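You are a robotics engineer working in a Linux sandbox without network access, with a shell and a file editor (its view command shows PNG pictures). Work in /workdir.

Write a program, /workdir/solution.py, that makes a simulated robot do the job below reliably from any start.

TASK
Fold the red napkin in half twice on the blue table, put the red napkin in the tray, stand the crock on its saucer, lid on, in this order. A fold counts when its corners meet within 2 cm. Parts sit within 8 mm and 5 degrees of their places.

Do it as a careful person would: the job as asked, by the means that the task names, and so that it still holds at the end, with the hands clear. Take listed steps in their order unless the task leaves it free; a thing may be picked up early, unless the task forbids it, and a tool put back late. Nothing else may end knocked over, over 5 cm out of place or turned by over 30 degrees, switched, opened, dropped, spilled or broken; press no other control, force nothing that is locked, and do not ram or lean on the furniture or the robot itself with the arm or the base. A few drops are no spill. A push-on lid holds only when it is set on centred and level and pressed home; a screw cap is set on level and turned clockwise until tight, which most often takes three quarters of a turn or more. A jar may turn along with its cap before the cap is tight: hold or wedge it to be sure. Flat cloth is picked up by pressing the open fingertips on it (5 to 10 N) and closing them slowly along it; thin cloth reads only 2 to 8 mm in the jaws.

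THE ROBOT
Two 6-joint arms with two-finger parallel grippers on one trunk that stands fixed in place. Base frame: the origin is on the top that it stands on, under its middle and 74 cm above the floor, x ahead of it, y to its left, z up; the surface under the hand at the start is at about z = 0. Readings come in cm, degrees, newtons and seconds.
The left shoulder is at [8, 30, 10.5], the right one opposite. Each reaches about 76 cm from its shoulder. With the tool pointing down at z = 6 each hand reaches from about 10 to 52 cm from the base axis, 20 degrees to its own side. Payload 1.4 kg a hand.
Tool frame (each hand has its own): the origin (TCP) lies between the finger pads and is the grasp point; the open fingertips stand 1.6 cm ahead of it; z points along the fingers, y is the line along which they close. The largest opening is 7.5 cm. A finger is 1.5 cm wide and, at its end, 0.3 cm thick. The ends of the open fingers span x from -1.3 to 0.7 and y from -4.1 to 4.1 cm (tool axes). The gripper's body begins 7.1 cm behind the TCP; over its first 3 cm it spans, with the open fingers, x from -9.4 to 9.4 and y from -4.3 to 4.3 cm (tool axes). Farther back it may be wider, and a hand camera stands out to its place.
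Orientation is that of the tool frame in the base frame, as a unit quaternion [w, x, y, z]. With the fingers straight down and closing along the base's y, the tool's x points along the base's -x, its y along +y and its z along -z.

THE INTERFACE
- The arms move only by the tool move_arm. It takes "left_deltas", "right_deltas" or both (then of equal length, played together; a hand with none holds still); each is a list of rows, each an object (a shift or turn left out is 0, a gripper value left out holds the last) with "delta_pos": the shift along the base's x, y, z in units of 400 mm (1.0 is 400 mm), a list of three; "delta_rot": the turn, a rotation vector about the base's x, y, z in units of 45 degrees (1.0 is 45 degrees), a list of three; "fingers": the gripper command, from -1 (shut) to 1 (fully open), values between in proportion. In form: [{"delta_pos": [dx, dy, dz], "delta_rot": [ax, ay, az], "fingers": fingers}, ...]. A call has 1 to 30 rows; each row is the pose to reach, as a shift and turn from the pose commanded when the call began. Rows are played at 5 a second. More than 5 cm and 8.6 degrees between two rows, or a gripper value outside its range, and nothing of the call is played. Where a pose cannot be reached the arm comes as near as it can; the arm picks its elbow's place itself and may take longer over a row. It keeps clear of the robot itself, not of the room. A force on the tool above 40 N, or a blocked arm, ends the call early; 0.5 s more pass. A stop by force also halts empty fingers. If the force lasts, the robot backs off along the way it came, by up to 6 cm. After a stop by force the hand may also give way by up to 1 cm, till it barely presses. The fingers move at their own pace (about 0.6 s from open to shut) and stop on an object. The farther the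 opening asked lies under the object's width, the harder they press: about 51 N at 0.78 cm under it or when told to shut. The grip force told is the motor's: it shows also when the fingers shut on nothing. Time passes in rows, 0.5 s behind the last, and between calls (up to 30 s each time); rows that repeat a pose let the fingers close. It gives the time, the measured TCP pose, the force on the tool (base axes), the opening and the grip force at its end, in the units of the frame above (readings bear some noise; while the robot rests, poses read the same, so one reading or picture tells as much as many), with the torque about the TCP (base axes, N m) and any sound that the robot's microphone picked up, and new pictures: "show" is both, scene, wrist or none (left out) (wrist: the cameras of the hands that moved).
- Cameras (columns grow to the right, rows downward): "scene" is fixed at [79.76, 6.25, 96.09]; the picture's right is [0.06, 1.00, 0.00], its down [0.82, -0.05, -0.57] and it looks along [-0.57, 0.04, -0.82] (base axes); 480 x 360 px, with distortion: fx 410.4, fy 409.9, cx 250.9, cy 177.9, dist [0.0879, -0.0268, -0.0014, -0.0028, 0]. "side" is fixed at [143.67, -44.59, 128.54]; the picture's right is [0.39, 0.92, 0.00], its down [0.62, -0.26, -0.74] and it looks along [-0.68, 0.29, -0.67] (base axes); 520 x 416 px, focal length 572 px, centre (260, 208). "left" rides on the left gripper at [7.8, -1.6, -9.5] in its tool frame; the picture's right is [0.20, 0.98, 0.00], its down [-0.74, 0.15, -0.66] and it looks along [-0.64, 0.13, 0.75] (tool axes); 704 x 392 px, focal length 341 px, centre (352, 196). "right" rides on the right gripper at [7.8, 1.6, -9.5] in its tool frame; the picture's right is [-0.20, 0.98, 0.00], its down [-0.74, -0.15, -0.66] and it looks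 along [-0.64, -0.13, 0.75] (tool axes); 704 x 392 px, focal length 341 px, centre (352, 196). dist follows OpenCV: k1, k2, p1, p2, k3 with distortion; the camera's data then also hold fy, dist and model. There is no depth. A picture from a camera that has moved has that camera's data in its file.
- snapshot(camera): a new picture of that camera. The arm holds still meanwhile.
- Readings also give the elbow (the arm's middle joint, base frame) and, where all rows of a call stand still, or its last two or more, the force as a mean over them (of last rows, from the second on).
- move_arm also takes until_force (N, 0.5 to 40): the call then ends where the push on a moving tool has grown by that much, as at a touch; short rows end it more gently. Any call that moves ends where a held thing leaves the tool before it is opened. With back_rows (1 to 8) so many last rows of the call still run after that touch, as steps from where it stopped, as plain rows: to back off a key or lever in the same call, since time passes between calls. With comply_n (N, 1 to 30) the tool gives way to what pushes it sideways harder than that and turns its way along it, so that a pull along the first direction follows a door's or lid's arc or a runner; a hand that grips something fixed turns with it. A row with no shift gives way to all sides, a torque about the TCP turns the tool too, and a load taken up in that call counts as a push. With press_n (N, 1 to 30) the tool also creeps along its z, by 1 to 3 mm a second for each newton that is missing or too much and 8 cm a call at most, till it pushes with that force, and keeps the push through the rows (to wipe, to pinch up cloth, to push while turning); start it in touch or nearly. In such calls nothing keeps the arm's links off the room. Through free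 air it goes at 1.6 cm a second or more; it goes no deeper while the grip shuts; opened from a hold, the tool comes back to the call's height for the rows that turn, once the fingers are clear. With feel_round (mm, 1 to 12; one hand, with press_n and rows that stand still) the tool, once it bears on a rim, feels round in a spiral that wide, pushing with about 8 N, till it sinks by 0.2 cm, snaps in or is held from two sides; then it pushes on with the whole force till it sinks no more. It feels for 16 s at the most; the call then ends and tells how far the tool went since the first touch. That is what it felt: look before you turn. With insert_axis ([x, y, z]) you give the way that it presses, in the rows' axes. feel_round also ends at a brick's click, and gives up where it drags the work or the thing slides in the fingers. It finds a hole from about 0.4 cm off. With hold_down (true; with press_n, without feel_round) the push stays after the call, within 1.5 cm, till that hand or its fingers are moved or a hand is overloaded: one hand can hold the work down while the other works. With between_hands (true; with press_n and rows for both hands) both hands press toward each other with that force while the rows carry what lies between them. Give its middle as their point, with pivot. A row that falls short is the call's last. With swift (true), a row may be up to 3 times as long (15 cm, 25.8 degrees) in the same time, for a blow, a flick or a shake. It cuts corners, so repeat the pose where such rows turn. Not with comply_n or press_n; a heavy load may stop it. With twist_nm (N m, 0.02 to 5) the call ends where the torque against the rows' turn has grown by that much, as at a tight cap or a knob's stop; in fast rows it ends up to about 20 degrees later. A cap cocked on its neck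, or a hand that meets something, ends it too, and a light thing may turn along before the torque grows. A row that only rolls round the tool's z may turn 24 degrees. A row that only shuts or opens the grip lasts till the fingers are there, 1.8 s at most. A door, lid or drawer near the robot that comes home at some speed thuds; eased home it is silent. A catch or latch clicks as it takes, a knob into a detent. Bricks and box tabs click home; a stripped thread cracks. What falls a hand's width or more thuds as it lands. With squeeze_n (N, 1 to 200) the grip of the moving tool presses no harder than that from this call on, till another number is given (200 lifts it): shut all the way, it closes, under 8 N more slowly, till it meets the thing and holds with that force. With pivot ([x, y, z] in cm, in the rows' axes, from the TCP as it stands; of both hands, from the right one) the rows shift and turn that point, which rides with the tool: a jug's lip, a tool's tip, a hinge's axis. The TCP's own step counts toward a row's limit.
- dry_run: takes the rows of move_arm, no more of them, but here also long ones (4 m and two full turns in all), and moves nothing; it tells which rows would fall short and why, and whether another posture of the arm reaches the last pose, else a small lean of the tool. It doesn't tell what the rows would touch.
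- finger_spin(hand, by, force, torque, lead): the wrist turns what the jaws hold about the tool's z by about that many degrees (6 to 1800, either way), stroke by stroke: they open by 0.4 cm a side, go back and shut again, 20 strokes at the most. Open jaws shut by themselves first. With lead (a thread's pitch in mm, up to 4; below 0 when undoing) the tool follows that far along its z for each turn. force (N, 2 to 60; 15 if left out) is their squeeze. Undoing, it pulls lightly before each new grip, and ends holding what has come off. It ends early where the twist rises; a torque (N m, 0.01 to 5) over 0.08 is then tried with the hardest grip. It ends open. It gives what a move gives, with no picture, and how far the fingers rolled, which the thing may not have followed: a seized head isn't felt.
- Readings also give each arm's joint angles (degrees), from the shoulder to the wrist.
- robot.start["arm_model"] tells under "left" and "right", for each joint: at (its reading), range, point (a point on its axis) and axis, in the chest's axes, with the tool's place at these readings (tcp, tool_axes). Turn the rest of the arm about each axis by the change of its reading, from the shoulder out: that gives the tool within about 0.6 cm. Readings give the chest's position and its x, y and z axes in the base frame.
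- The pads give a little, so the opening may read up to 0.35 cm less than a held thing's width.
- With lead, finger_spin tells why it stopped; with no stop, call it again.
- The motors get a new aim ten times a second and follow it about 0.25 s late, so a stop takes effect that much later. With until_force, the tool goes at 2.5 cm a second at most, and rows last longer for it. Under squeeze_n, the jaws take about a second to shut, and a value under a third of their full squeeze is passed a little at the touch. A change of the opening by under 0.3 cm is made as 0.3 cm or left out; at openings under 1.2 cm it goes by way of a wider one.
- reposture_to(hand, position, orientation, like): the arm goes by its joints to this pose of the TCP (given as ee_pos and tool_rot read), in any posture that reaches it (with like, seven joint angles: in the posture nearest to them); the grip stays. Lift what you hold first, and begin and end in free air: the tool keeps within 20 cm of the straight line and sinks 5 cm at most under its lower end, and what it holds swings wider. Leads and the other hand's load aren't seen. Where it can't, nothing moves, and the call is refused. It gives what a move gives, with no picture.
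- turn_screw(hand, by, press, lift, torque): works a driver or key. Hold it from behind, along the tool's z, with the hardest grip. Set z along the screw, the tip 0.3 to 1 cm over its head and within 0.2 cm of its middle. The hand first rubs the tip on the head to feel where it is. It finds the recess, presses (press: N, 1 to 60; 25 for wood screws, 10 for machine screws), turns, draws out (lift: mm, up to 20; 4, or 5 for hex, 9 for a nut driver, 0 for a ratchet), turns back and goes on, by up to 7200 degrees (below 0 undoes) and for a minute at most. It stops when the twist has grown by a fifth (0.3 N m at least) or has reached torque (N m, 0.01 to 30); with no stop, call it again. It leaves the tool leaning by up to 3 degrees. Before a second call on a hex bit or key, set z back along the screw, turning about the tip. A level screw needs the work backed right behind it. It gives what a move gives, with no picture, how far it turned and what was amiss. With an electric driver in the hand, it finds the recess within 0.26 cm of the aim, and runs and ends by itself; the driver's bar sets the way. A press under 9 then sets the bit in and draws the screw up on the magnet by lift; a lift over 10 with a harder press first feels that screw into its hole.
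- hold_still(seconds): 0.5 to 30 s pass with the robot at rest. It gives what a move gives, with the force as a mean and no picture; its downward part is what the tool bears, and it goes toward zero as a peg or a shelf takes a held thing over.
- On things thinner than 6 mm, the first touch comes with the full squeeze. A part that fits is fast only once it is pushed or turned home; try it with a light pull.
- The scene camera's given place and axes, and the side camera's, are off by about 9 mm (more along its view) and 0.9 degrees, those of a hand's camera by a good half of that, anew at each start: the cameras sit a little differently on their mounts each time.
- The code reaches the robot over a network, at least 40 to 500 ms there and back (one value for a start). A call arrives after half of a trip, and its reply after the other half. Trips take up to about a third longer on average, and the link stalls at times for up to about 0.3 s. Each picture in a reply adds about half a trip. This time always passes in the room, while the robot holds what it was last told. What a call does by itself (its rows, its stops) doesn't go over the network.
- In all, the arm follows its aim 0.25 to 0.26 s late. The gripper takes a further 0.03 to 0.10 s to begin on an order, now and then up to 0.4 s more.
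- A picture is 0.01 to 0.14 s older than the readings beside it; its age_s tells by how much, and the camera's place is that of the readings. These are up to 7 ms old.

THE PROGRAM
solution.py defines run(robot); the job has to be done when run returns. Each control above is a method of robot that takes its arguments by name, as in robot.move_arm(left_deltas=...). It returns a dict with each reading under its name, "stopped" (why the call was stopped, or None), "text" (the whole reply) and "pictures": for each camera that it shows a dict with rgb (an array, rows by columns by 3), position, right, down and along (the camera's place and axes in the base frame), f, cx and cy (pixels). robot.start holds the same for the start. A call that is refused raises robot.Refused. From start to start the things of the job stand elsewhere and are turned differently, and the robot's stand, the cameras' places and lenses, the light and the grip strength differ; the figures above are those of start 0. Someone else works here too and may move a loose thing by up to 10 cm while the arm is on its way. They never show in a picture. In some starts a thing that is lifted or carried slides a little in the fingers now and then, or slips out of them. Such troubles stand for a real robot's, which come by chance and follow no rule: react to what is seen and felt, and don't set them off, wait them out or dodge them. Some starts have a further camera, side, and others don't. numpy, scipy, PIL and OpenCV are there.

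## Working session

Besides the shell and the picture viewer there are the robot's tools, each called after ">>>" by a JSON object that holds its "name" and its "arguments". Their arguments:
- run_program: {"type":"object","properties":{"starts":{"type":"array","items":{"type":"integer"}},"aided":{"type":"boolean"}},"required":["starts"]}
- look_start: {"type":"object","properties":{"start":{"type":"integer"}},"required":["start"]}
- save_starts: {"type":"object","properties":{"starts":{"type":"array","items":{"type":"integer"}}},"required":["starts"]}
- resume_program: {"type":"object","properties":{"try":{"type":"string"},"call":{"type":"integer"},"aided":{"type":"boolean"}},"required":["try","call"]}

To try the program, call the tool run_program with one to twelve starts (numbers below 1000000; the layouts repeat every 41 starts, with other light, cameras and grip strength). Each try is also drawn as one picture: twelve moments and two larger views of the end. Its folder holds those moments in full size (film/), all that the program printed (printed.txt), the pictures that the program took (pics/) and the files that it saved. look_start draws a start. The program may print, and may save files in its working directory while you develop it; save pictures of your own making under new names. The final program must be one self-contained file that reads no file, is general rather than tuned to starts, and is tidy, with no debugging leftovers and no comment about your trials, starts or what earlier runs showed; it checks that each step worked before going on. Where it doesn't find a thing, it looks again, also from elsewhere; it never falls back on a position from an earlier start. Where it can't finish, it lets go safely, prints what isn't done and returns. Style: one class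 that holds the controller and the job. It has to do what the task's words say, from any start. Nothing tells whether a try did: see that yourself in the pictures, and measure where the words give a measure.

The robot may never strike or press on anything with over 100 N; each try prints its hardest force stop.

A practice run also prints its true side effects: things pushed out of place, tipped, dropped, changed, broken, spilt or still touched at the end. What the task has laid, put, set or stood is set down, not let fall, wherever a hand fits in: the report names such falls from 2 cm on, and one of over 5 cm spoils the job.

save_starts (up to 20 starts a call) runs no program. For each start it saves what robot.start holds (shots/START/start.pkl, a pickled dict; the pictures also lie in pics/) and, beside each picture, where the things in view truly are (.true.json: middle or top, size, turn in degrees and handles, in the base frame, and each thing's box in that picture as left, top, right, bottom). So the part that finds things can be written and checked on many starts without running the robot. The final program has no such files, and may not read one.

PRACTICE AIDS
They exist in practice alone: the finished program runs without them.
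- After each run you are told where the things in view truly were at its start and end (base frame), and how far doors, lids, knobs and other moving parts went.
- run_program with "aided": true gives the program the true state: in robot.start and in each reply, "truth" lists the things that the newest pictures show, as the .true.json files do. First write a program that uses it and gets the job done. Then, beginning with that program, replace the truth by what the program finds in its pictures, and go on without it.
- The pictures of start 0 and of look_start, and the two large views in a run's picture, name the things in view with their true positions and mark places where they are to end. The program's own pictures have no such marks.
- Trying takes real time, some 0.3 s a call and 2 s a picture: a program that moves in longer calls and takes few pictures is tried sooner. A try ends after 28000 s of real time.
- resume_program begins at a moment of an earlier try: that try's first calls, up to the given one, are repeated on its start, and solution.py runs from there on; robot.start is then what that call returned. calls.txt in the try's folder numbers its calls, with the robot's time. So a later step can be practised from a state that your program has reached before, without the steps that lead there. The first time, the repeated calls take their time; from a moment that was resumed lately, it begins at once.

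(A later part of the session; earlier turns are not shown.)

View /workdir/tmp/m.png

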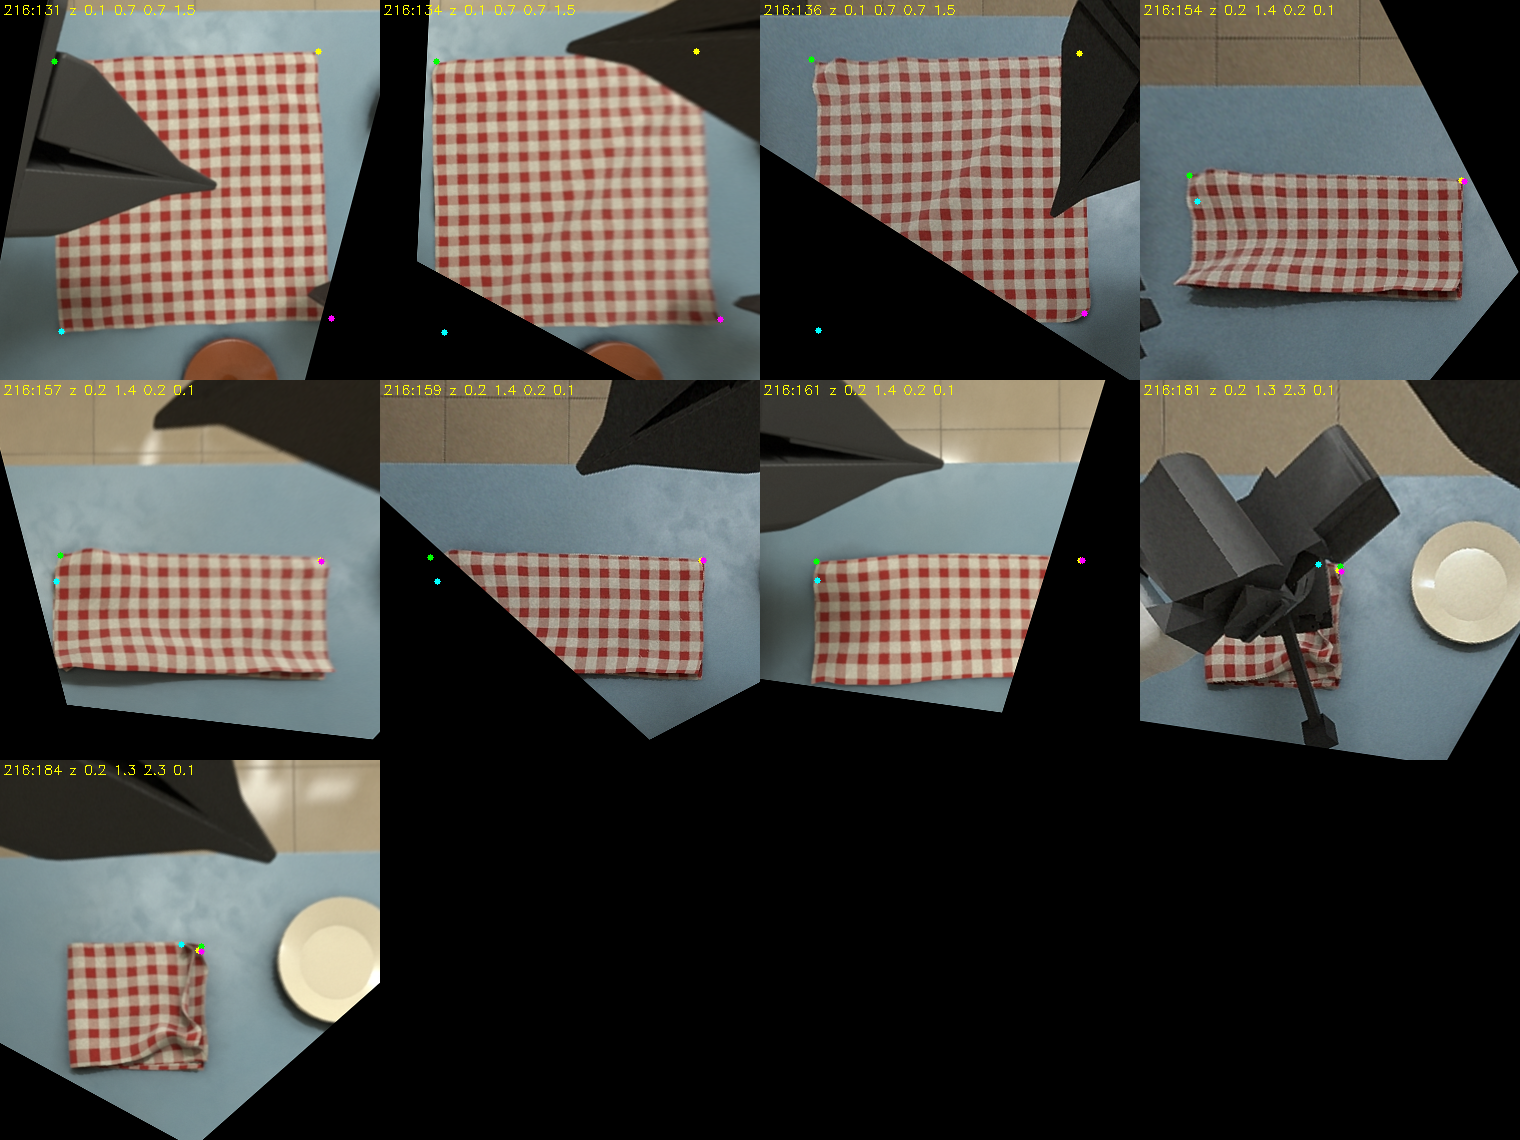

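```bash
cd /workdir; grep -hE "FOLD|fold" runs/01[014]_start*/log.txt | cut -c1-150 | head -70; sed -n 1,100p dev/x6.py | head -110
```

```text
[91 180s] TAKE fold {'left': array([22.96, 24.69,  0.04]), 'right': array([21.77, -4.38,  0.46])} left w 0.0 corner 2 at 3.3 right w 0.0 corner 1 at 2
[107 207s] FOLD1 976.3125 [[20.19134323242287, -5.383257404278683], [51.84895936145366, -6.205534440236915], [53.003329250533, 24.96261279092184], [21
[114 222s] TAKE fold2 [40.42 24.09 -0.12] [0.04 1.   0.  ] [ 0.  0. -1.] 0.19
[127 244s] FOLD2 443.125 [[21.531183708977547, 10.04767631608534], [20.171544293533902, -9.914041418769884], [52.12045797094573, -4.105147319049978], 
    j.to_tray(j.fold_again(j.fold_once(grips)))
    j.to_tray(j.fold_again(j.fold_once(grips)))
    j.to_tray(j.fold_again(j.fold_once(grips)))
    j.to_tray(j.fold_again(j.fold_once(grips)))

def experiment(j):
    j.survey(); j.report_places(); j.plan_zone()
    N, F = j.near, j.far
    k = int(abs(j.truth["red napkin"]["centre"][0]) * 10) % 3
    inset, opening = [(1.0, 4), (1.5, 4), (0.6, 4.5)][k]
    j.log("zone", j.middle, heading(j.axes[:, 0]), N, "pinch", inset, opening)
    lies = lambda: j.truth["red napkin"]["lies_open"]

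    def take(h, shape, point, tag, inset=inset):
        picture(j, shape, tag, [point])
        for attempt in range(2):
            s = j.take(h, shape, point, inset + attempt, opening + 1.5 * attempt)
            j.log("TAKE", tag, attempt, point, s, offs(j, h))
            if s is not None:
                return s
        raise Unfinished("pinch")

    def lay2(span):
        turns = {h: j.radial(h, j.at(-5, 14, 0, h)) for h in HANDS}
        here = {h: j.tip(h) for h in HANDS}
        pair = lambda u, z, s: {F: j.at(u, 14 if s < 28 else s / 2, z, F), N: j.at(u, (14 if s < 28 else s / 2) - s, z, F)}
        ways = [{h: vec(*(0.95 * here[h] + 0.05 * here[OTHER[h]])[:2], 16) for h in HANDS}, pair(4, 33, span - 2)]
        j.carry({h: [w[h] for w in ways] for h in HANDS}, turns)
        span = j.stretch((ways[1][F] + ways[1][N]) / 2, turns, span + 2) + 0.3
        j.log("span", span, offs(j, F), offs(j, N)); j.nap(); j.look("scene")
        deep = 29 if span < 34 else 25
        far = -14 + deep + 9
        while np.linalg.norm(pair(far, 0, span)[F][:2] - BASE[F]) > 66: far -= 1
        j.carry({h: [pair(far, deep + 3, span)[h]] for h in HANDS}, turns, rest=3); j.nap()
        ways = [pair(far - 3, deep - 1, span), pair(-13, 1.5 if span < 32 else 3.5, span)]
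        j.carry({h: [w[h] for w in ways] for h in HANDS}, turns, step=3.0); j.nap()
        return span

    j.swing({F: REST[F]})
    shape = j.map_napkin([N], disc(j.places["napkin"], 10))
    c = shape.cells(); c = c[j.clearance(c) > 3]
    take(N, shape, c[np.linalg.norm(c - shape.cells().mean(0), axis=1).argmax()], "heap", 2.0)
    top, end = j.at(2, 24, 40, F), j.at(-4, -20, 9, F)
    here = j.tip(N)
    j.carry({N: [vec(*(0.7 * here + 0.3 * j.middle)[:2], 25), j.at(2, 10, 45, F), top]}, {N: j.radial(N, top)}, rest=3); j.nap()
    j.carry({N: [end]}, {N: tool(heading(top - end) * 0.6 + heading(end[:2] - BASE[N]) * 0.4, 25)}); j.nap()
    way = unit((top - end)[:2])
    shape = j.map_napkin([F], disc(j.at(0, 5, 0, F), 9), lambda xy: (xy - end[:2]) @ way > 15)
    c = shape.cells()
    a = take(F, shape, c[(c @ way).argmax()], "tip")
    span = np.linalg.norm(a - end)
    for round_ in range(4):
        span = lay2(span)
        j.let_go([N])
        a, axis = j.tip(F)[:2], j.axes[:2, 1]
        shape = j.map_napkin([N], disc(j.at(6, 0, 0, F), 15), lambda xy: (xy - a) @ j.axes[:2, 0] > 12)
        j.log("area", shape.area(), lies())
        if lies() > 0.85:
            picture(j, shape, "flat")
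            break
        c = shape.cells() - a
        c = c[np.linalg.norm(c, axis=1) < 30.5]
        p = take(N, shape, a + c[(c @ j.axes[:2, 0]).argmax()], f"side{round_}")
        span = np.linalg.norm(p[:2] - a)
    j.let_go([F]); j.nap()
    shape = j.map_napkin([F, N], disc(j.middle, 19)); box = shape.corners(); picture(j, shape, "end", box)
    j.log("END area", shape.area(), lies(), box.tolist())
    if lies() < 0.9:
        return
    order = lambda box: {(h, u): box[np.argmax((box - box.mean(0)) @ (j.at(u, 1, 0, h) - j.middle)[:2])] for h in HANDS for u in (-1, 1)}
    K = order(box)
    grips = {}
    j.swing(dict(REST))
    for h in HANDS:
        inward = unit(box.mean(0) - K[h, -1])
        grips[h] = (K[h, -1] + inset * inward, j.stance(h, K[h, -1] + inset * inward, inward, opening))
        j.log("stance", h, grips[h][1][:, 1], grips[h][1][:, 2], inward)
    spots = j.pinch(grips, opening)
    j.log("TAKE fold", spots, offs(j, "left"), offs(j, "right")); j.nap()
    ways = {}
    for h in HANDS:
        goal = K[h, 1] + inset * unit(box.mean(0) - K[h, 1])
        ways[h] = [vec(*(spots[h][:2] + (goal - spots[h][:2]) * s), z) for s, z in ((0.15, 7), (0.4, 12), (0.65, 11), (0.9, 4.5), (1, 1.3))]
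    j.carry(ways, {h: grips[h][1] for h in HANDS}, step=2.5)
    j.settle({h: (ways[h][-1] - 1.6 * j.pose(h)[1][:, 2], j.true(h, j.aimed(h))[1]) for h in HANDS}, tries=2)
    j.log("placed", [j.tip(h) for h in HANDS], [w[-1] for w in ways.values()]); j.nap(); j.look("left"); j.look("right")
    j.let_go(HANDS, 3.0); j.nap()
    shape = j.map_napkin([F, N], disc(j.at(7, 0, 0, F), 16)); box = shape.corners(); picture(j, shape, "fold1", box)
    j.log("FOLD1", shape.area(), box.tolist()); j.nap()
    j.swing({F: REST[F]})
    K = order(box)
    a, b = (0.6 * K[h, 1] + 0.4 * K[h, -1] for h in HANDS)
    way = unit(b - a)
    R = j.stance(N, a + inset * way, way, opening + 1, keen=3)
    spot = j.pinch({N: (a + inset * way, R)}, opening + 1)[N]
    j.log("TAKE fold2", spot, R[:, 1], R[:, 2], j.width(N)); j.nap()
    goal = b - inset * way
    path = [vec(*(spot[:2] + (goal - spot[:2]) * s), z) for s, z in ((0.15, 7), (0.4, 12), (0.65, 11), (0.9, 5), (1, 1.8))]
    j.carry({N: path}, {N: R}, step=2.5)
    j.settle({N: (path[-1] - 1.6 * j.pose(N)[1][:, 2], j.true(N, j.aimed(N))[1])}, tries=2)
    j.log("placed", j.tip(N), path[-1]); j.nap(); j.look("scene")
    j.let_go([N], 3.0); j.nap()
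    shape = j.map_napkin([N, F], disc((b + box.mean(0)) / 2, 11)); box = shape.corners(); picture(j, shape, "fold2", box)
    j.log("FOLD2", shape.area(), box.tolist()); j.nap()
```

```bash
cd /workdir; for s in 43 85 173 259 329; do echo "== $s"; awk '/> fold_once/{f=1} /FOLD2|X fold/{f=0} f' runs/016_start$s/log.txt | grep -E "pinch|nap" | grep -v held | sed 's/ sides.*//; s/ op 6.*w / w /' | cut -c1-200; done
```

```text
== 43
[139 226s]  pinch right [30.9, -3.4] at [30.96 -3.06  0.17] w 0.0 corner 0 at 12.5
[139 226s]  pinch left [30.9, 25.0] at [31.17 25.32 -0.01] w 0.24 corner 2 at 12.4
[207 328s]  pinch right [33.3, -1.7] at [33.14 -1.59  0.14] w 1.06 corner 1 at 12.6
[207 328s]  pinch left [32.6, 26.7] at [32.65 26.75 -0.03] w 0.18 corner 3 at 12.2
[209 331s]     nap carry {l:[32.3, 26.6, 18.4] r:[33.0, -1.6, 18.0]} w [0.18, 1.06] lean [7, 13] [[34.0, -1.9, 3.7], [30.2, -3.5, 5.7], [31.5, 26.0, 2.9], [32.4, 28.4, 6.5]] 0.09 19.7
[211 334s]     nap carry {l:[48.1, 25.7, 17.7] r:[47.9, -2.3, 18.0]} w [0.18, 1.05] lean [13, 25] [[50.2, -3.0, 4.1], [44.3, -3.6, 5.8], [47.0, 25.0, 2.5], [48.7, 27.3, 6.2]] 0.11 19.8
[213 337s]     nap carry {l:[28.4, 25.6, 1.3] r:[28.4, -2.8, 1.2]} w [0.18, 1.06] lean [15, 15] [[43.0, -3.3, 0.6], [40.8, -5.5, 0.4], [43.2, 25.0, 0.1], [40.2, 27.5, 0.1]] 0.49 2.7
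[225 352s]     nap  [[43.1, -3.3, 0.6], [40.8, -5.5, 0.4], [43.2, 25.0, 0.1], [40.2, 27.5, 0.1]] 0.51 2.0
[232 365s]  pinch left [34.7, 26.4] at [34.71 26.21 -0.07] w 0.25 corner 3 at 4.8
[235 368s]     nap  [[43.3, -0.2, 0.6], [40.5, -3.1, 0.3], [42.2, 27.4, 1.5], [38.6, 28.0, 1.6]] 0.48 3.4
[238 376s]     nap carry {l:[34.5, 0.5, 2.1]} w [0.25] lean [9] [[43.4, -0.2, 0.5], [40.5, -3.1, 0.3], [42.4, -0.4, 1.5], [39.5, 0.5, 2.0]] 0.24 5.4
[247 387s]     nap  [[43.4, -0.2, 0.1], [40.8, -3.2, 0.1], [43.1, -0.7, 0.5], [40.0, -4.3, 1.1]] 0.26 3.9
== 85
[166 304s]  pinch right [31.7, -4.3] at [31.79 -4.43  0.08] w 0.19 corner 0 at 12.4
[166 304s]  pinch left [34.9, 23.8] at [35.09 23.9  -0.15] w 0.19 corner 3 at 13.1
[168 306s]     nap carry {l:[34.8, 24.0, 18.3] r:[31.7, -4.4, 18.0]} w [0.19, 0.19] lean [7, 11] [[31.5, -6.3, 5.7], [32.6, -4.0, 2.6], [35.8, 26.3, 4.6], [33.3, 23.6, 4.9]] 0.08 19.9
[170 309s]     nap carry {l:[48.9, 21.3, 18.0] r:[46.4, -7.0, 18.0]} w [0.19, 0.19] lean [15, 21] [[46.1, -9.0, 6.0], [46.1, -6.6, 3.0], [50.8, 23.5, 4.8], [46.3, 20.9, 4.9]] 0.11 19.8
[172 313s]     nap carry {l:[29.6, 23.2, 1.4] r:[27.3, -5.3, 1.1]} w [0.19, 0.19] lean [15, 15] [[39.0, -8.3, 0.1], [42.7, -6.3, 0.8], [43.5, 24.3, 0.1], [41.8, 21.0, 0.1]] 0.52 3.0
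[182 328s]     nap  [[39.0, -8.3, 0.1], [42.7, -6.3, 0.8], [43.6, 24.3, 0.1], [41.8, 21.0, 0.1]] 0.53 1.6
[190 353s]  pinch left [36.1, 23.4] at [36.43 23.23 -0.1 ] w 0.19 corner 3 at 4.1
[193 355s]     nap  [[38.9, -6.3, 0.1], [42.7, -4.1, 0.8], [41.1, 26.4, 0.9], [39.7, 22.8, 0.1]] 0.51 4.0
[196 363s]     nap carry {l:[34.1, -3.5, 2.0]} w [0.19] lean [10] [[38.9, -6.3, 0.1], [42.7, -4.1, 0.8], [40.5, -1.6, 2.4], [37.4, 0.7, 2.1]] 0.26 6.6
[210 383s]     nap  [[38.9, -6.3, 0.1], [42.7, -4.1, 0.9], [40.8, -8.8, 1.1], [39.0, -3.4, 1.5]] 0.3 2.4
== 173
[197 321s]  pinch right [34.2, -11.9] at [ 34.33 -11.84  -0.08] w 0.0 corner 2 at 12.7
[197 321s]  pinch left [33.9, 16.0] at [33.6  16.15  0.05] w 0.19 corner 1 at 11.9
[282 439s]  pinch right [34.4, -11.1] at [ 34.37 -11.29  -0.08] w 0.19 corner 3 at 12.4
[282 439s]  pinch left [33.6, 16.8] at [33.37 16.78  0.07] w 1.08 corner 0 at 11.8
[284 441s]     nap carry {l:[33.5, 16.8, 18.2] r:[34.6, -11.4, 18.2]} w [1.08, 0.19] lean [7, 7] [[31.9, 16.6, 6.3], [35.8, 17.7, 4.4], [34.9, -12.7, 2.6], [34.2, -12.6, 5.8]] 0.09 19.8
[286 444s]     nap carry {l:[51.7, 14.0, 18.0] r:[52.1, -14.0, 17.7]} w [1.08, 0.19] lean [22, 19] [[50.3, 14.4, 6.1], [55.3, 14.3, 4.8], [52.5, -15.0, 2.1], [51.7, -15.0, 5.2]] 0.12 19.9
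[288 447s]     nap carry {l:[32.5, 14.2, 1.3] r:[32.5, -14.2, 1.0]} w [1.08, 0.19] lean [30, 30] [[42.0, 14.3, 0.1], [47.0, 14.8, 0.1], [47.8, -15.9, 0.6], [44.8, -16.5, 0.1]] 0.52 2.7
[300 463s]     nap  [[42.0, 14.3, 0.1], [47.0, 14.8, 0.1], [47.7, -15.8, 0.6], [44.8, -16.5, 0.1]] 0.54 1.5
[307 480s]  pinch left [39.1, 14.4] at [39.18 14.26 -0.03] w 0.22 corner 0 at 2.9
[310 482s]     nap  [[41.7, 15.0, 0.5], [44.5, 17.2, 0.2], [47.6, -13.2, 0.6], [44.6, -13.9, 0.1]] 0.51 2.8
[313 488s]     nap carry {l:[39.0, -9.8, 2.5]} w [0.22] lean [20] [[41.7, -8.2, 3.9], [44.1, -6.2, 3.7], [47.6, -13.7, 0.5], [44.6, -14.2, 0.1]] 0.28 4.9
== 259
[185 330s]  pinch right [32.1, -2.9] at [32.1  -2.75  0.21] w 1.08 corner 1 at 12.5
[185 330s]  pinch left [34.9, 25.0] at [35.07 25.21 -0.04] w 0.22 corner 2 at 11.1
[187 332s]     nap carry {l:[34.7, 25.0, 18.0] r:[32.3, -2.6, 18.2]} w [0.22, 1.08] lean [8, 12] [[34.9, -2.0, 4.2], [32.0, -2.2, 5.7], [30.0, 27.5, 8.1], [36.4, 26.1, 6.8]] 0.13 20.4
[189 336s]     nap carry {l:[53.3, 27.7, 18.1] r:[53.2, 0.2, 18.2]} w [0.22, 1.06] lean [20, 37] [[54.7, 1.8, 4.5], [52.2, 0.6, 5.9], [48.6, 29.8, 7.9], [54.6, 28.4, 6.7]] 0.13 20.5
[191 339s]     nap carry {l:[34.2, 27.8, 1.3] r:[34.1, 0.1, 0.9]} w [0.22, 1.06] lean [15, 15] [[48.6, -0.4, 0.3], [46.5, 0.4, 0.3], [41.5, 30.8, 0.1], [45.3, 30.0, 0.1]] 0.46 3.6
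[203 354s]     nap  [[48.6, -0.4, 0.4], [46.5, 0.4, 0.4], [41.7, 30.7, 0.1], [45.3, 29.9, 0.1]] 0.49 1.8
[210 368s]  pinch left [38.8, 28.7] at [38.85 28.36 -0.03] w 0.31 corner 2 at 3.6
[213 371s]     nap  [[48.6, 1.3, 0.4], [46.4, 1.8, 0.4], [41.4, 30.0, 0.1], [44.0, 30.7, 1.6]] 0.47 3.2
[216 379s]     nap carry {l:[40.0, 3.8, 2.3]} w [0.31] lean [8] [[48.5, 1.0, 0.6], [46.3, 1.6, 0.4], [42.9, 5.2, 1.5], [45.6, 6.3, 3.3]] 0.25 4.9
[226 392s]     nap  [[48.4, 0.9, 0.5], [46.4, 1.5, 0.2], [43.2, 2.6, 2.5], [46.9, 0.1, 1.1]] 0.25 4.1
== 329
[209 315s]  pinch left [36.6, -9.8] at [36.32 -9.78  0.83] w 0.21 corner 0 at 9.7
[209 315s]  pinch right [37.3, -38.0] at [ 36.79 -37.81   0.08] w 0.18 corner 3 at 8.3
[211 317s]     nap carry {l:[36.7, -9.9, 17.5] r:[37.3, -38.0, 17.9]} w [0.21, 0.18] lean [30, 10] [[35.5, -9.6, 6.6], [35.9, -9.3, 0.5], [36.8, -40.7, 1.7], [36.2, -39.4, 8.2]] 0.1 19.5
[213 319s]     nap carry {l:[45.4, -12.2, 18.2] r:[48.1, -40.4, 17.6]} w [0.21, 0.18] lean [43, 17] [[44.2, -11.8, 7.6], [45.6, -11.2, 1.6], [48.1, -42.5, 1.7], [46.2, -41.6, 8.1]] 0.12 19.3
[215 323s]     nap carry {l:[26.6, -14.1, 1.8] r:[29.0, -42.0, 1.2]} w [0.21, 0.18] lean [16, 15] [[37.3, -12.3, 0.1], [38.1, -12.4, 0.1], [43.2, -42.8, 0.1], [38.2, -41.9, 0.1]] 0.52 2.6
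[227 336s]     nap  [[37.4, -12.3, 0.1], [38.1, -12.4, 0.1], [43.2, -42.8, 0.1], [38.2, -41.9, 0.1]] 0.53 1.6
[235 354s]  pinch right [33.7, -13.5] at [ 33.6  -13.39   0.15] w 0.27 corner 0 at 3.2
[244 367s]     nap  [[36.2, -11.9, 1.2], [36.9, -11.1, 0.1], [42.9, -40.9, 0.1], [38.2, -40.1, 0.1]] 0.5 3.2
[247 373s]     nap carry {r:[36.4, -39.5, 2.2]} w [0.27] lean [12] [[39.2, -38.1, 2.3], [36.3, -39.0, 2.2], [42.9, -41.0, 0.1], [38.2, -40.1, 0.1]] 0.25 4.8
[255 381s]     nap  [[37.9, -39.3, 2.6], [36.4, -40.0, 2.2], [42.9, -41.0, 0.1], [38.2, -40.1, 0.1]] 0.26 4.5
```

```bash
cd /workdir; for s in 128 309 429; do echo "== $s"; awk '/> spread/{f=1} /variant/{f=0} f' runs/016_start$s/log.txt | grep -vE "nap  |nap held|let_go|EARS|nap carry|< " | sed 's/ box .*sides/ sides/; s/ z \[.*\] w / w /; s/  */ /g' | cut -c1-140; done
```

```text
== 128
[21 26s] > spread
[26 33s] map area 204 sides [16.34 16.49 18.74 11.06] blunt [1.07 2.67 0.45 3.34] ragged 2.73 uneven 15.64
[26 33s] > draw_out shape204
[33 48s] pinch left [21.9, 7.5] at [21.86 7.36 0.2 ] op 4.0 y [0.3, 1.0, 0.0] w 0.19 corner 3 at 4.1
[43 68s] map area 371 sides [ 9.31 45.83 16.8 37.64] blunt [ 1.41 6.37 11.2 0.36] ragged 4.94 uneven 5.49
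[50 87s] pinch right [42.4, 2.5] at [42.58 2.93 0.54] op 4.0 y [-0.1, 1.0, 0.0] w 0.22 corner 1 at 0.7
[50 87s] > open_out
[50 87s] > lay_out False
[62 104s] map area 336 sides [15.39 40.49 8.25 34.56] blunt [0.14 7.88 4.44 1.09] ragged 4.05 uneven 4.50
[68 122s] pinch left [32.1, 24.1] at [31.61 24.04 -0.02] op 4.0 y [0.9, 0.4, -0.0] w 0.18 corner 3 at 1.8
[68 122s] > lay_out False
[80 140s] map area 364 sides [15.66 36.71 17.66 43.76] blunt [7.11 2.6 3.57 9.61] ragged 7.40 uneven 9.51
[85 146s] ! move_arm ['stopped in row 2 (left hand): the held thing left the tool; the commanded pose is now the measured one']
[86 149s] pinch left [29.5, 13.9] at [29.29 14.06 0.33] op 4.0 y [0.8, 0.6, -0.0] w 0.0 corner 2 at 3.9
[92 154s] map area 344 sides [ 9.61 34.83 18.75 38.87] blunt [ 2.24 0.35 0.88 11.42] ragged 7.69 uneven 8.55
[98 168s] pinch left [27.7, 23.9] at [27.33 23.91 0.01] op 5.0 y [0.9, 0.5, -0.0] w 0.19 corner 3 at 3.6
[98 168s] > lay_out False
[109 184s] map area 449 sides [ 9.4 38.6 23.78 34.97] blunt [1.16 0.39 3.79 8.87] ragged 7.97 uneven 8.86
[115 198s] pinch left [35.8, 14.5] at [35.54 14.4 0. ] op 4.0 y [1.0, 0.3, -0.0] w 0.22 corner 2 at 5.5
[115 198s] > lay_out False
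[129 220s] map area 665 sides [20.64 28.7 25.41 31.73] blunt [2.05 2.99 0.78 0.54] ragged 2.35 uneven 2.73
[137 229s] map area 668 sides [19.35 28.95 26.39 31.86] blunt [1.53 0.25 2.02 0.68] ragged 1.31 uneven 1.28
[137 229s] > take_side shape668 {l:[39.5, 33.2] r:[48.0, 4.0]}
[145 250s] pinch right [47.2, 4.5] at [47.49 5.02 0.69] op 4.0 y [-0.8, 0.5, 0.0] w 0.0 corner 2 at 4.3
[145 250s] pinch left [39.0, 32.4] at [38.57 31.94 -0.08] op 4.0 y [0.5, 0.9, -0.0] w 0.16 corner 3 at 2.7
[151 257s] map area 509 sides [21.06 29.16 25.26 30.43] blunt [4.46 3.12 9.75 0.61] ragged 9.39 uneven 10.47
[157 266s] pinch right [48.9, 5.7] at [49.48 6.39 0.75] op 4.0 y [-0.9, 0.5, 0.0] w 0.0 corner 2 at 3.3
[163 272s] map area 563 sides [20.05 32.09 26.9 24.91] blunt [1.22 3.38 8.35 0.82] ragged 5.27 uneven 4.99
[170 283s] pinch right [49.4, 6.6] at [50.35 7.24 0.78] op 5.0 y [-0.9, 0.5, 0.0] w 0.0 corner 2 at 4.4
[176 289s] map area 588 sides [24.62 32.52 21.04 25.72] blunt [1.11 7.76 1.95 1.17] ragged 4.20 uneven 4.85
[182 304s] pinch right [47.2, 5.5] at [47.37 6.32 0.69] op 6.0 y [-0.5, 0.9, 0.0] w 0.22 corner 2 at 6.6
[182 304s] square lay 0.15 1.0
[182 304s] > lay_out True
[204 328s] map area 828 sides [31.18 31.98 24.93 29.31] blunt [0.4 1.03 3.7 0.38] ragged 3.18 uneven 1.61
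[204 328s] > take_side shape828 {l:[51.0, 18.5] r:[42.7, -9.0]}
[210 342s] pinch right [42.2, -8.2] at [42.03 -7.28 0.18] op 4.0 y [-0.5, 0.8, 0.0] w 0.18 corner 1 at 2.6
[210 342s] pinch left [50.1, 18.0] at [49.82 18.03 -0.01] op 4.0 y [0.9, 0.5, -0.0] w 0.21 corner 0 at 0.8
[210 342s] square lay 0.5 2.0
[210 342s] > lay_out True
[230 361s] map area 977 sides [31.01 30.78 31.48 31.6 ] blunt [0.43 0.19 1.1 0.69] ragged 0.58 uneven 0.71
== 309
[21 31s] > spread
[26 39s] map area 204 sides [15.22 16.25 17.61 11.2 ] blunt [2.27 0.35 2.09 1.64] ragged 2.02 uneven 15.54
[26 39s] > draw_out shape204
[33 56s] pinch left [19.0, 1.0] at [19. 1.11 0.29] op 4.0 y [0.4, 0.9, 0.0] w 0.2 corner 3 at 5.8
[41 72s] map area 482 sides [13.61 43.7 18.94 39.4 ] blunt [0.96 7.89 7.69 2.38] ragged 6.34 uneven 7.05
[47 88s] pinch right [36.9, -1.1] at [36.86 -0.64 0.2 ] op 4.0 y [-0.3, 0.9, 0.0] w 0.24 corner 1 at 1.6
[47 88s] > open_out
[47 88s] > lay_out False
[59 108s] map area 315 sides [14.28 42.08 9.92 39.72] blunt [1.05 8.09 6.71 0.39] ragged 6.07 uneven 6.74
[65 124s] pinch left [27.8, 20.8] at [27.32 21.17 0.11] op 4.0 y [1.0, -0.1, -0.0] w 0.2 corner 3 at 4.0
[65 124s] > lay_out False
[76 143s] map area 420 sides [22.5 36.95 13.53 37.06] blunt [8.14 1.21 8.1 0.8 ] ragged 7.62 uneven 8.53
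[82 158s] pinch left [36.3, 12.3] at [35.93 12.29 0.01] op 4.0 y [1.0, 0.2, -0.0] w 0.19 corner 0 at 2.1
[82 158s] > lay_out False
[93 177s] map area 772 sides [28.45 27.87 25.67 30.6 ] blunt [0.73 0.34 3.09 0.26] ragged 3.56 uneven 1.86
[105 195s] map area 796 sides [28.56 28.31 24.63 30.71] blunt [0.41 0.19 0.94 0.09] ragged 1.41 uneven 1.41
[105 195s] > take_side shape796 {l:[51.0, 18.5] r:[43.5, -11.8]}
[112 208s] pinch right [42.9, -9.0] at [42.92 -9.05 0.18] op 4.0 y [-0.9, 0.5, 0.0] w 0.17 corner 2 at 1.9
[119 218s] pinch left [51.0, 18.3] at [51.37 18.64 -0.08] op 4.0 y [0.7, 0.7, -0.0] w 0.0 corner 3 at 2.9
[125 225s] map area 390 sides [24.73 26. 24.48 26.9 ] blunt [1.03 8.54 0.77 1.22] ragged 8.98 uneven 10.08
[131 241s] pinch left [40.0, 17.1] at [40.3 16.67 -0.04] op 5.0 y [-0.4, 0.9, -0.0] w 0.19 corner 3 at 11.0
[131 241s] > open_out
[131 241s] > lay_out False
[144 265s] map area 643 sides [26.43 26.64 28.73 31.06] blunt [3.81 7.45 0.79 1.74] ragged 6.10 uneven 4.96
[150 279s] pinch left [47.3, 4.4] at [47.1 4.19 -0.05] op 4.0 y [-1.0, 0.2, 0.0] w 0.19 corner 1 at 1.3
[150 279s] > lay_out False
[161 300s] map area 690 sides [31.43 25.31 29.79 28.45] blunt [0.73 0.92 7.93 0.22] ragged 5.99 uneven 2.50
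[168 318s] pinch left [48.5, 12.9] at [48.13 13.12 -0.07] op 4.0 y [1.0, 0.1, -0.0] w 0.19 corner 0 at 3.9
[168 318s] > lay_out False
[180 338s] map area 293 sides [ 6.18 43.76 21.95 46.4 ] blunt [ 2.89 0.62 0.95 18.57] ragged 6.76 uneven 12.38
[186 354s] pinch left [34.0, 7.3] at [33.67 7.49 0.08] op 4.0 y [1.0, -0.1, -0.0] w 0.22 corner 1 at 2.5
[186 354s] > lay_out False
[198 375s] map area 309 sides [22.81 25.77 12.79 23.89] blunt [2. 0.94 0.46 6.44] ragged 7.97 uneven 8.87
[208 391s] map area 333 sides [23.37 28.29 12.19 27.59] blunt [2.53 0.48 0.67 7.67] ragged 7.87 uneven 8.75
[208 391s] > draw_out shape333
[215 405s] pinch left [24.3, -4.6] at [23.96 -4.56 0.29] op 4.0 y [-0.4, 0.9, 0.0] w 0.15 corner 2 at 1.3
[223 422s] map area 378 sides [13.08 49.78 10.39 44.41] blunt [ 0.5 10.11 2.38 0.8 ] ragged 5.28 uneven 10.01
[229 439s] pinch right [33.1, -8.5] at [33.31 -7.92 0.12] op 4.0 y [0.1, 1.0, 0.0] w 0.15 corner 0 at 0.7
[229 439s] > open_out
[229 439s] > lay_out False
[235 452s] ! move_arm ['stopped in row 1 (left hand): the force on the tool passed its limit at 40 N (the readings are from after the stop);
[237 456s] > put_down
[242 462s] real 2947
== 429
[21 28s] > spread
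[24 35s] map area 265 sides [24.73 18.01 21.36 11.58] blunt [2. 6.44 1.81 0.28] ragged 4.08 uneven 15.24
[24 35s] > draw_out shape265
[31 55s] pinch left [13.5, 0.2] at [13.86 0.6 0.55] op 4.0 y [0.2, -1.0, -0.0] w 0.14 corner 3 at 2.5
[37 68s] map area 542 sides [12.8 48.2 24.23 41.04] blunt [ 2.58 7.76 12.07 2.38] ragged 7.75 uneven 8.61
[44 81s] pinch right [35.9, 3.4] at [35.89 3.66 0.54] op 4.0 y [-0.4, 0.9, 0.0] w 0.2 corner 1 at 2.1
[44 81s] > open_out
[44 81s] > lay_out False
[55 98s] map area 426 sides [20.2 23.08 21.36 24.51] blunt [0.42 0.75 6.18 2.88] ragged 5.62 uneven 6.29
[61 110s] pinch left [35.6, 20.2] at [35.43 20.23 -0.09] op 4.0 y [0.9, 0.3, -0.0] w 0.14 corner 0 at 1.0
[61 110s] > lay_out False
[74 133s] map area 839 sides [30.03 31.72 24.49 31.91] blunt [1.09 0.22 0.2 0.21] ragged 5.34 uneven 1.13
[82 144s] map area 870 sides [29.36 31.6 25.72 31.15] blunt [1.01 0.07 0.29 0.2 ] ragged 0.90 uneven 1.05
[82 144s] > take_side shape870 {l:[48.7, 28.5] r:[44.0, -1.5]}
[90 161s] pinch right [43.4, -0.7] at [43.21 -0.08 0.34] op 4.0 y [-0.6, 0.8, 0.0] w 0.17 corner 2 at 0.5
[90 161s] pinch left [48.0, 27.9] at [48.27 27.7 -0.47] op 4.0 y [0.8, 0.6, -0.0] w 0.0 corner 3 at 4.3
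[96 167s] map area 539 sides [30.29 27.67 26.66 25.96] blunt [0.54 0.42 7.51 7.11] ragged 8.99 uneven 9.24
[103 178s] pinch left [48.0, 28.5] at [48.14 28.39 -0.95] op 4.0 y [0.2, 1.0, -0.0] w 0.0 corner 3 at 5.2
[109 185s] map area 288 sides [29.83 17.83 28.16 18.5 ] blunt [1.72 0.42 3.15 1.2 ] ragged 8.79 uneven 9.93
[117 197s] pinch left [47.7, 28.6] at [48.6 28.56 -0.32] op 5.0 y [0.4, 0.9, -0.0] w 0.0 corner 3 at 5.4
[123 204s] map area 286 sides [28.08 19.56 28.42 18.8 ] blunt [0.97 0.37 4.13 1.19] ragged 8.90 uneven 9.95
[129 219s] ! move_arm ['stopped in row 2 (left hand): the held thing left the tool; the commanded pose is now the measured one']
[129 220s] pinch left [47.0, 28.4] at [47.09 27.97 -0.15] op 6.0 y [0.4, 0.9, -0.0] w 0.1 corner 3 at 6.1
[135 227s] map area 254 sides [24.94 16.08 27.43 10.37] blunt [0.82 0.23 0.1 0.14] ragged 6.47 uneven 16.17
[143 240s] pinch left [48.1, 28.3] at [49.14 28.17 -0.85] op 4.5 y [0.8, 0.6, -0.0] w 0.0 corner 3 at 7.4
[149 246s] map area 545 sides [27.48 28.94 29.03 25.69] blunt [1.59 0.19 7.32 7.42] ragged 8.34 uneven 9.25
[149 246s] X take_side the napkin could not be pinched
[149 246s] X spread the napkin could not be pinched
[149 246s] Unfinished('the napkin could not be pinched')
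[149 246s] > put_down
[154 255s] > spread
[163 267s] map area 861 sides [23.7 33.05 31.28 32.95] blunt [0.28 0.13 2.06 5.79] ragged 3.66 uneven 4.38
[171 281s] pinch right [44.2, -1.6] at [43.99 -1.32 0.37] op 4.0 y [-0.6, 0.8, 0.0] w 0.16 corner 2 at 0.8
[177 290s] pinch left [47.4, 27.7] at [47.22 27.5 -0.13] op 4.0 y [0.7, 0.7, -0.0] w 0.0 corner 3 at 9.4
[183 296s] map area 326 sides [22.47 15.19 28.41 24.11] blunt [ 0.32 0.45 3.66 11.03] ragged 7.87 uneven 8.84
[189 306s] pinch left [47.7, 26.3] at [47.42 26.33 -0.13] op 5.0 y [0.7, 0.7, -0.0] w 0.0 corner 3 at 10.9
[195 312s] map area 489 sides [21.97 30.64 23.58 26.83] blunt [1.13 0.49 5.21 7.94] ragged 7.89 uneven 9.02
[201 327s] ! move_arm ['stopped in row 2 (left hand): the held thing left the tool; the commanded pose is now the measured one']
[201 329s] pinch left [47.1, 26.5] at [47.15 26.42 -0.17] op 6.0 y [0.6, 0.8, -0.0] w 0.07 corner 3 at 12.8
[207 336s] map area 190 sides [17.62 10.3 21.28 9.42] blunt [0.18 0.21 0.19 1.44] ragged 1.47 uneven 16.91
[213 352s] pinch left [47.0, 27.4] at [46.88 27.31 -0.19] op 4.5 y [0.7, 0.7, -0.0] w 0.17 corner 3 at 10.2
[213 352s] > open_out
[213 352s] > lay_out False
[219 364s] moved tray [28.0, 45.1, 1.1] [28.0, 45.6, 1.1] tilt 0
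[224 370s] map area 490 sides [13.58 31.47 26.25 27.2 ] blunt [2.32 0.66 7.54 1.17] ragged 5.36 uneven 6.00
[231 388s] pinch left [42.3, 10.7] at [42.49 10.72 -0.05] op 4.0 y [0.9, -0.4, -0.0] w 0.2 corner 1 at 0.6
[231 388s] > lay_out False
[242 409s] map area 671 sides [32.66 25.67 26.9 21.77] blunt [1.08 2.25 1.15 2.91] ragged 2.21 uneven 7.41
[249 425s] pinch left [46.4, 12.5] at [46.22 12.47 -0.17] op 4.0 y [-0.9, 0.5, 0.0] w 0.17 corner 3 at 2.5
[249 425s] > lay_out False
[257 442s] > put_down
[262 449s] real 2408
```

```bash
cd /workdir; rm -f tmp/m.png; python3 tmp/maps.py 016 150 12 128 309 429 375 480 329 2>&1 | tail -3; cat tmp/maps.py
```

```text
import sys
exec(open('/workdir/tmp/rep.py').read())
# maps.py RUN SIZE MAXCOLS starts...
run=sys.argv[1]; S=int(sys.argv[2]); M=int(sys.argv[3]); rows=[]
for s in sys.argv[4:]:
    s,*rng=s.split(':'); T=trace(f'{run}_start{s}'); Z=[t[2] for t in T if t[0]=='zone']; ims=[]
    for t in T:
        if t[0]!='shape' or rng and not int(rng[0])<=t[1]<=int(rng[1]): continue
        sh=Shape(*t[2]); mid=Z[0]['middle'][:2] if Z else sh.cells.mean(0)
        if np.linalg.norm(sh.cells.mean(0)-mid)>22: mid=sh.cells.mean(0)
        im=np.full((S,S,3),40,np.uint8); k=S/52; px=lambda p:np.round(S/2-(np.array(p)[...,:2]-mid)[...,::-1]*k).astype(np.int32)
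        P=px(sh.cells).clip(0,S-1); im[P[:,1],P[:,0]]=(200,90,60); im=cv2.morphologyEx(im,cv2.MORPH_CLOSE,np.ones((2,2),np.uint8))
        if t[3]:
            for i,c in enumerate(t[3]['own_corners']): cv2.circle(im,tuple(px(c).tolist()),3,[(255,255,0),(0,255,0),(0,255,255),(255,255,255)][i],-1 if c[2]<0.35 else 1)
        cv2.putText(im,f"{s}:{t[1]}"+(f" {t[3]['lies_open']}" if t[3] else ''),(2,11),0,.38,(255,255,255)); im[0]=90; im[:,0]=90; ims.append(im)
    for i in range(0,len(ims),M): rows.append(ims[i:i+M])
n=max(len(r) for r in rows)
cv2.imwrite('/workdir/tmp/m.png',np.vstack([np.hstack(r+[np.zeros((S,S,3),np.uint8)]*(n-len(r))) for r in rows])[...,::-1])
```

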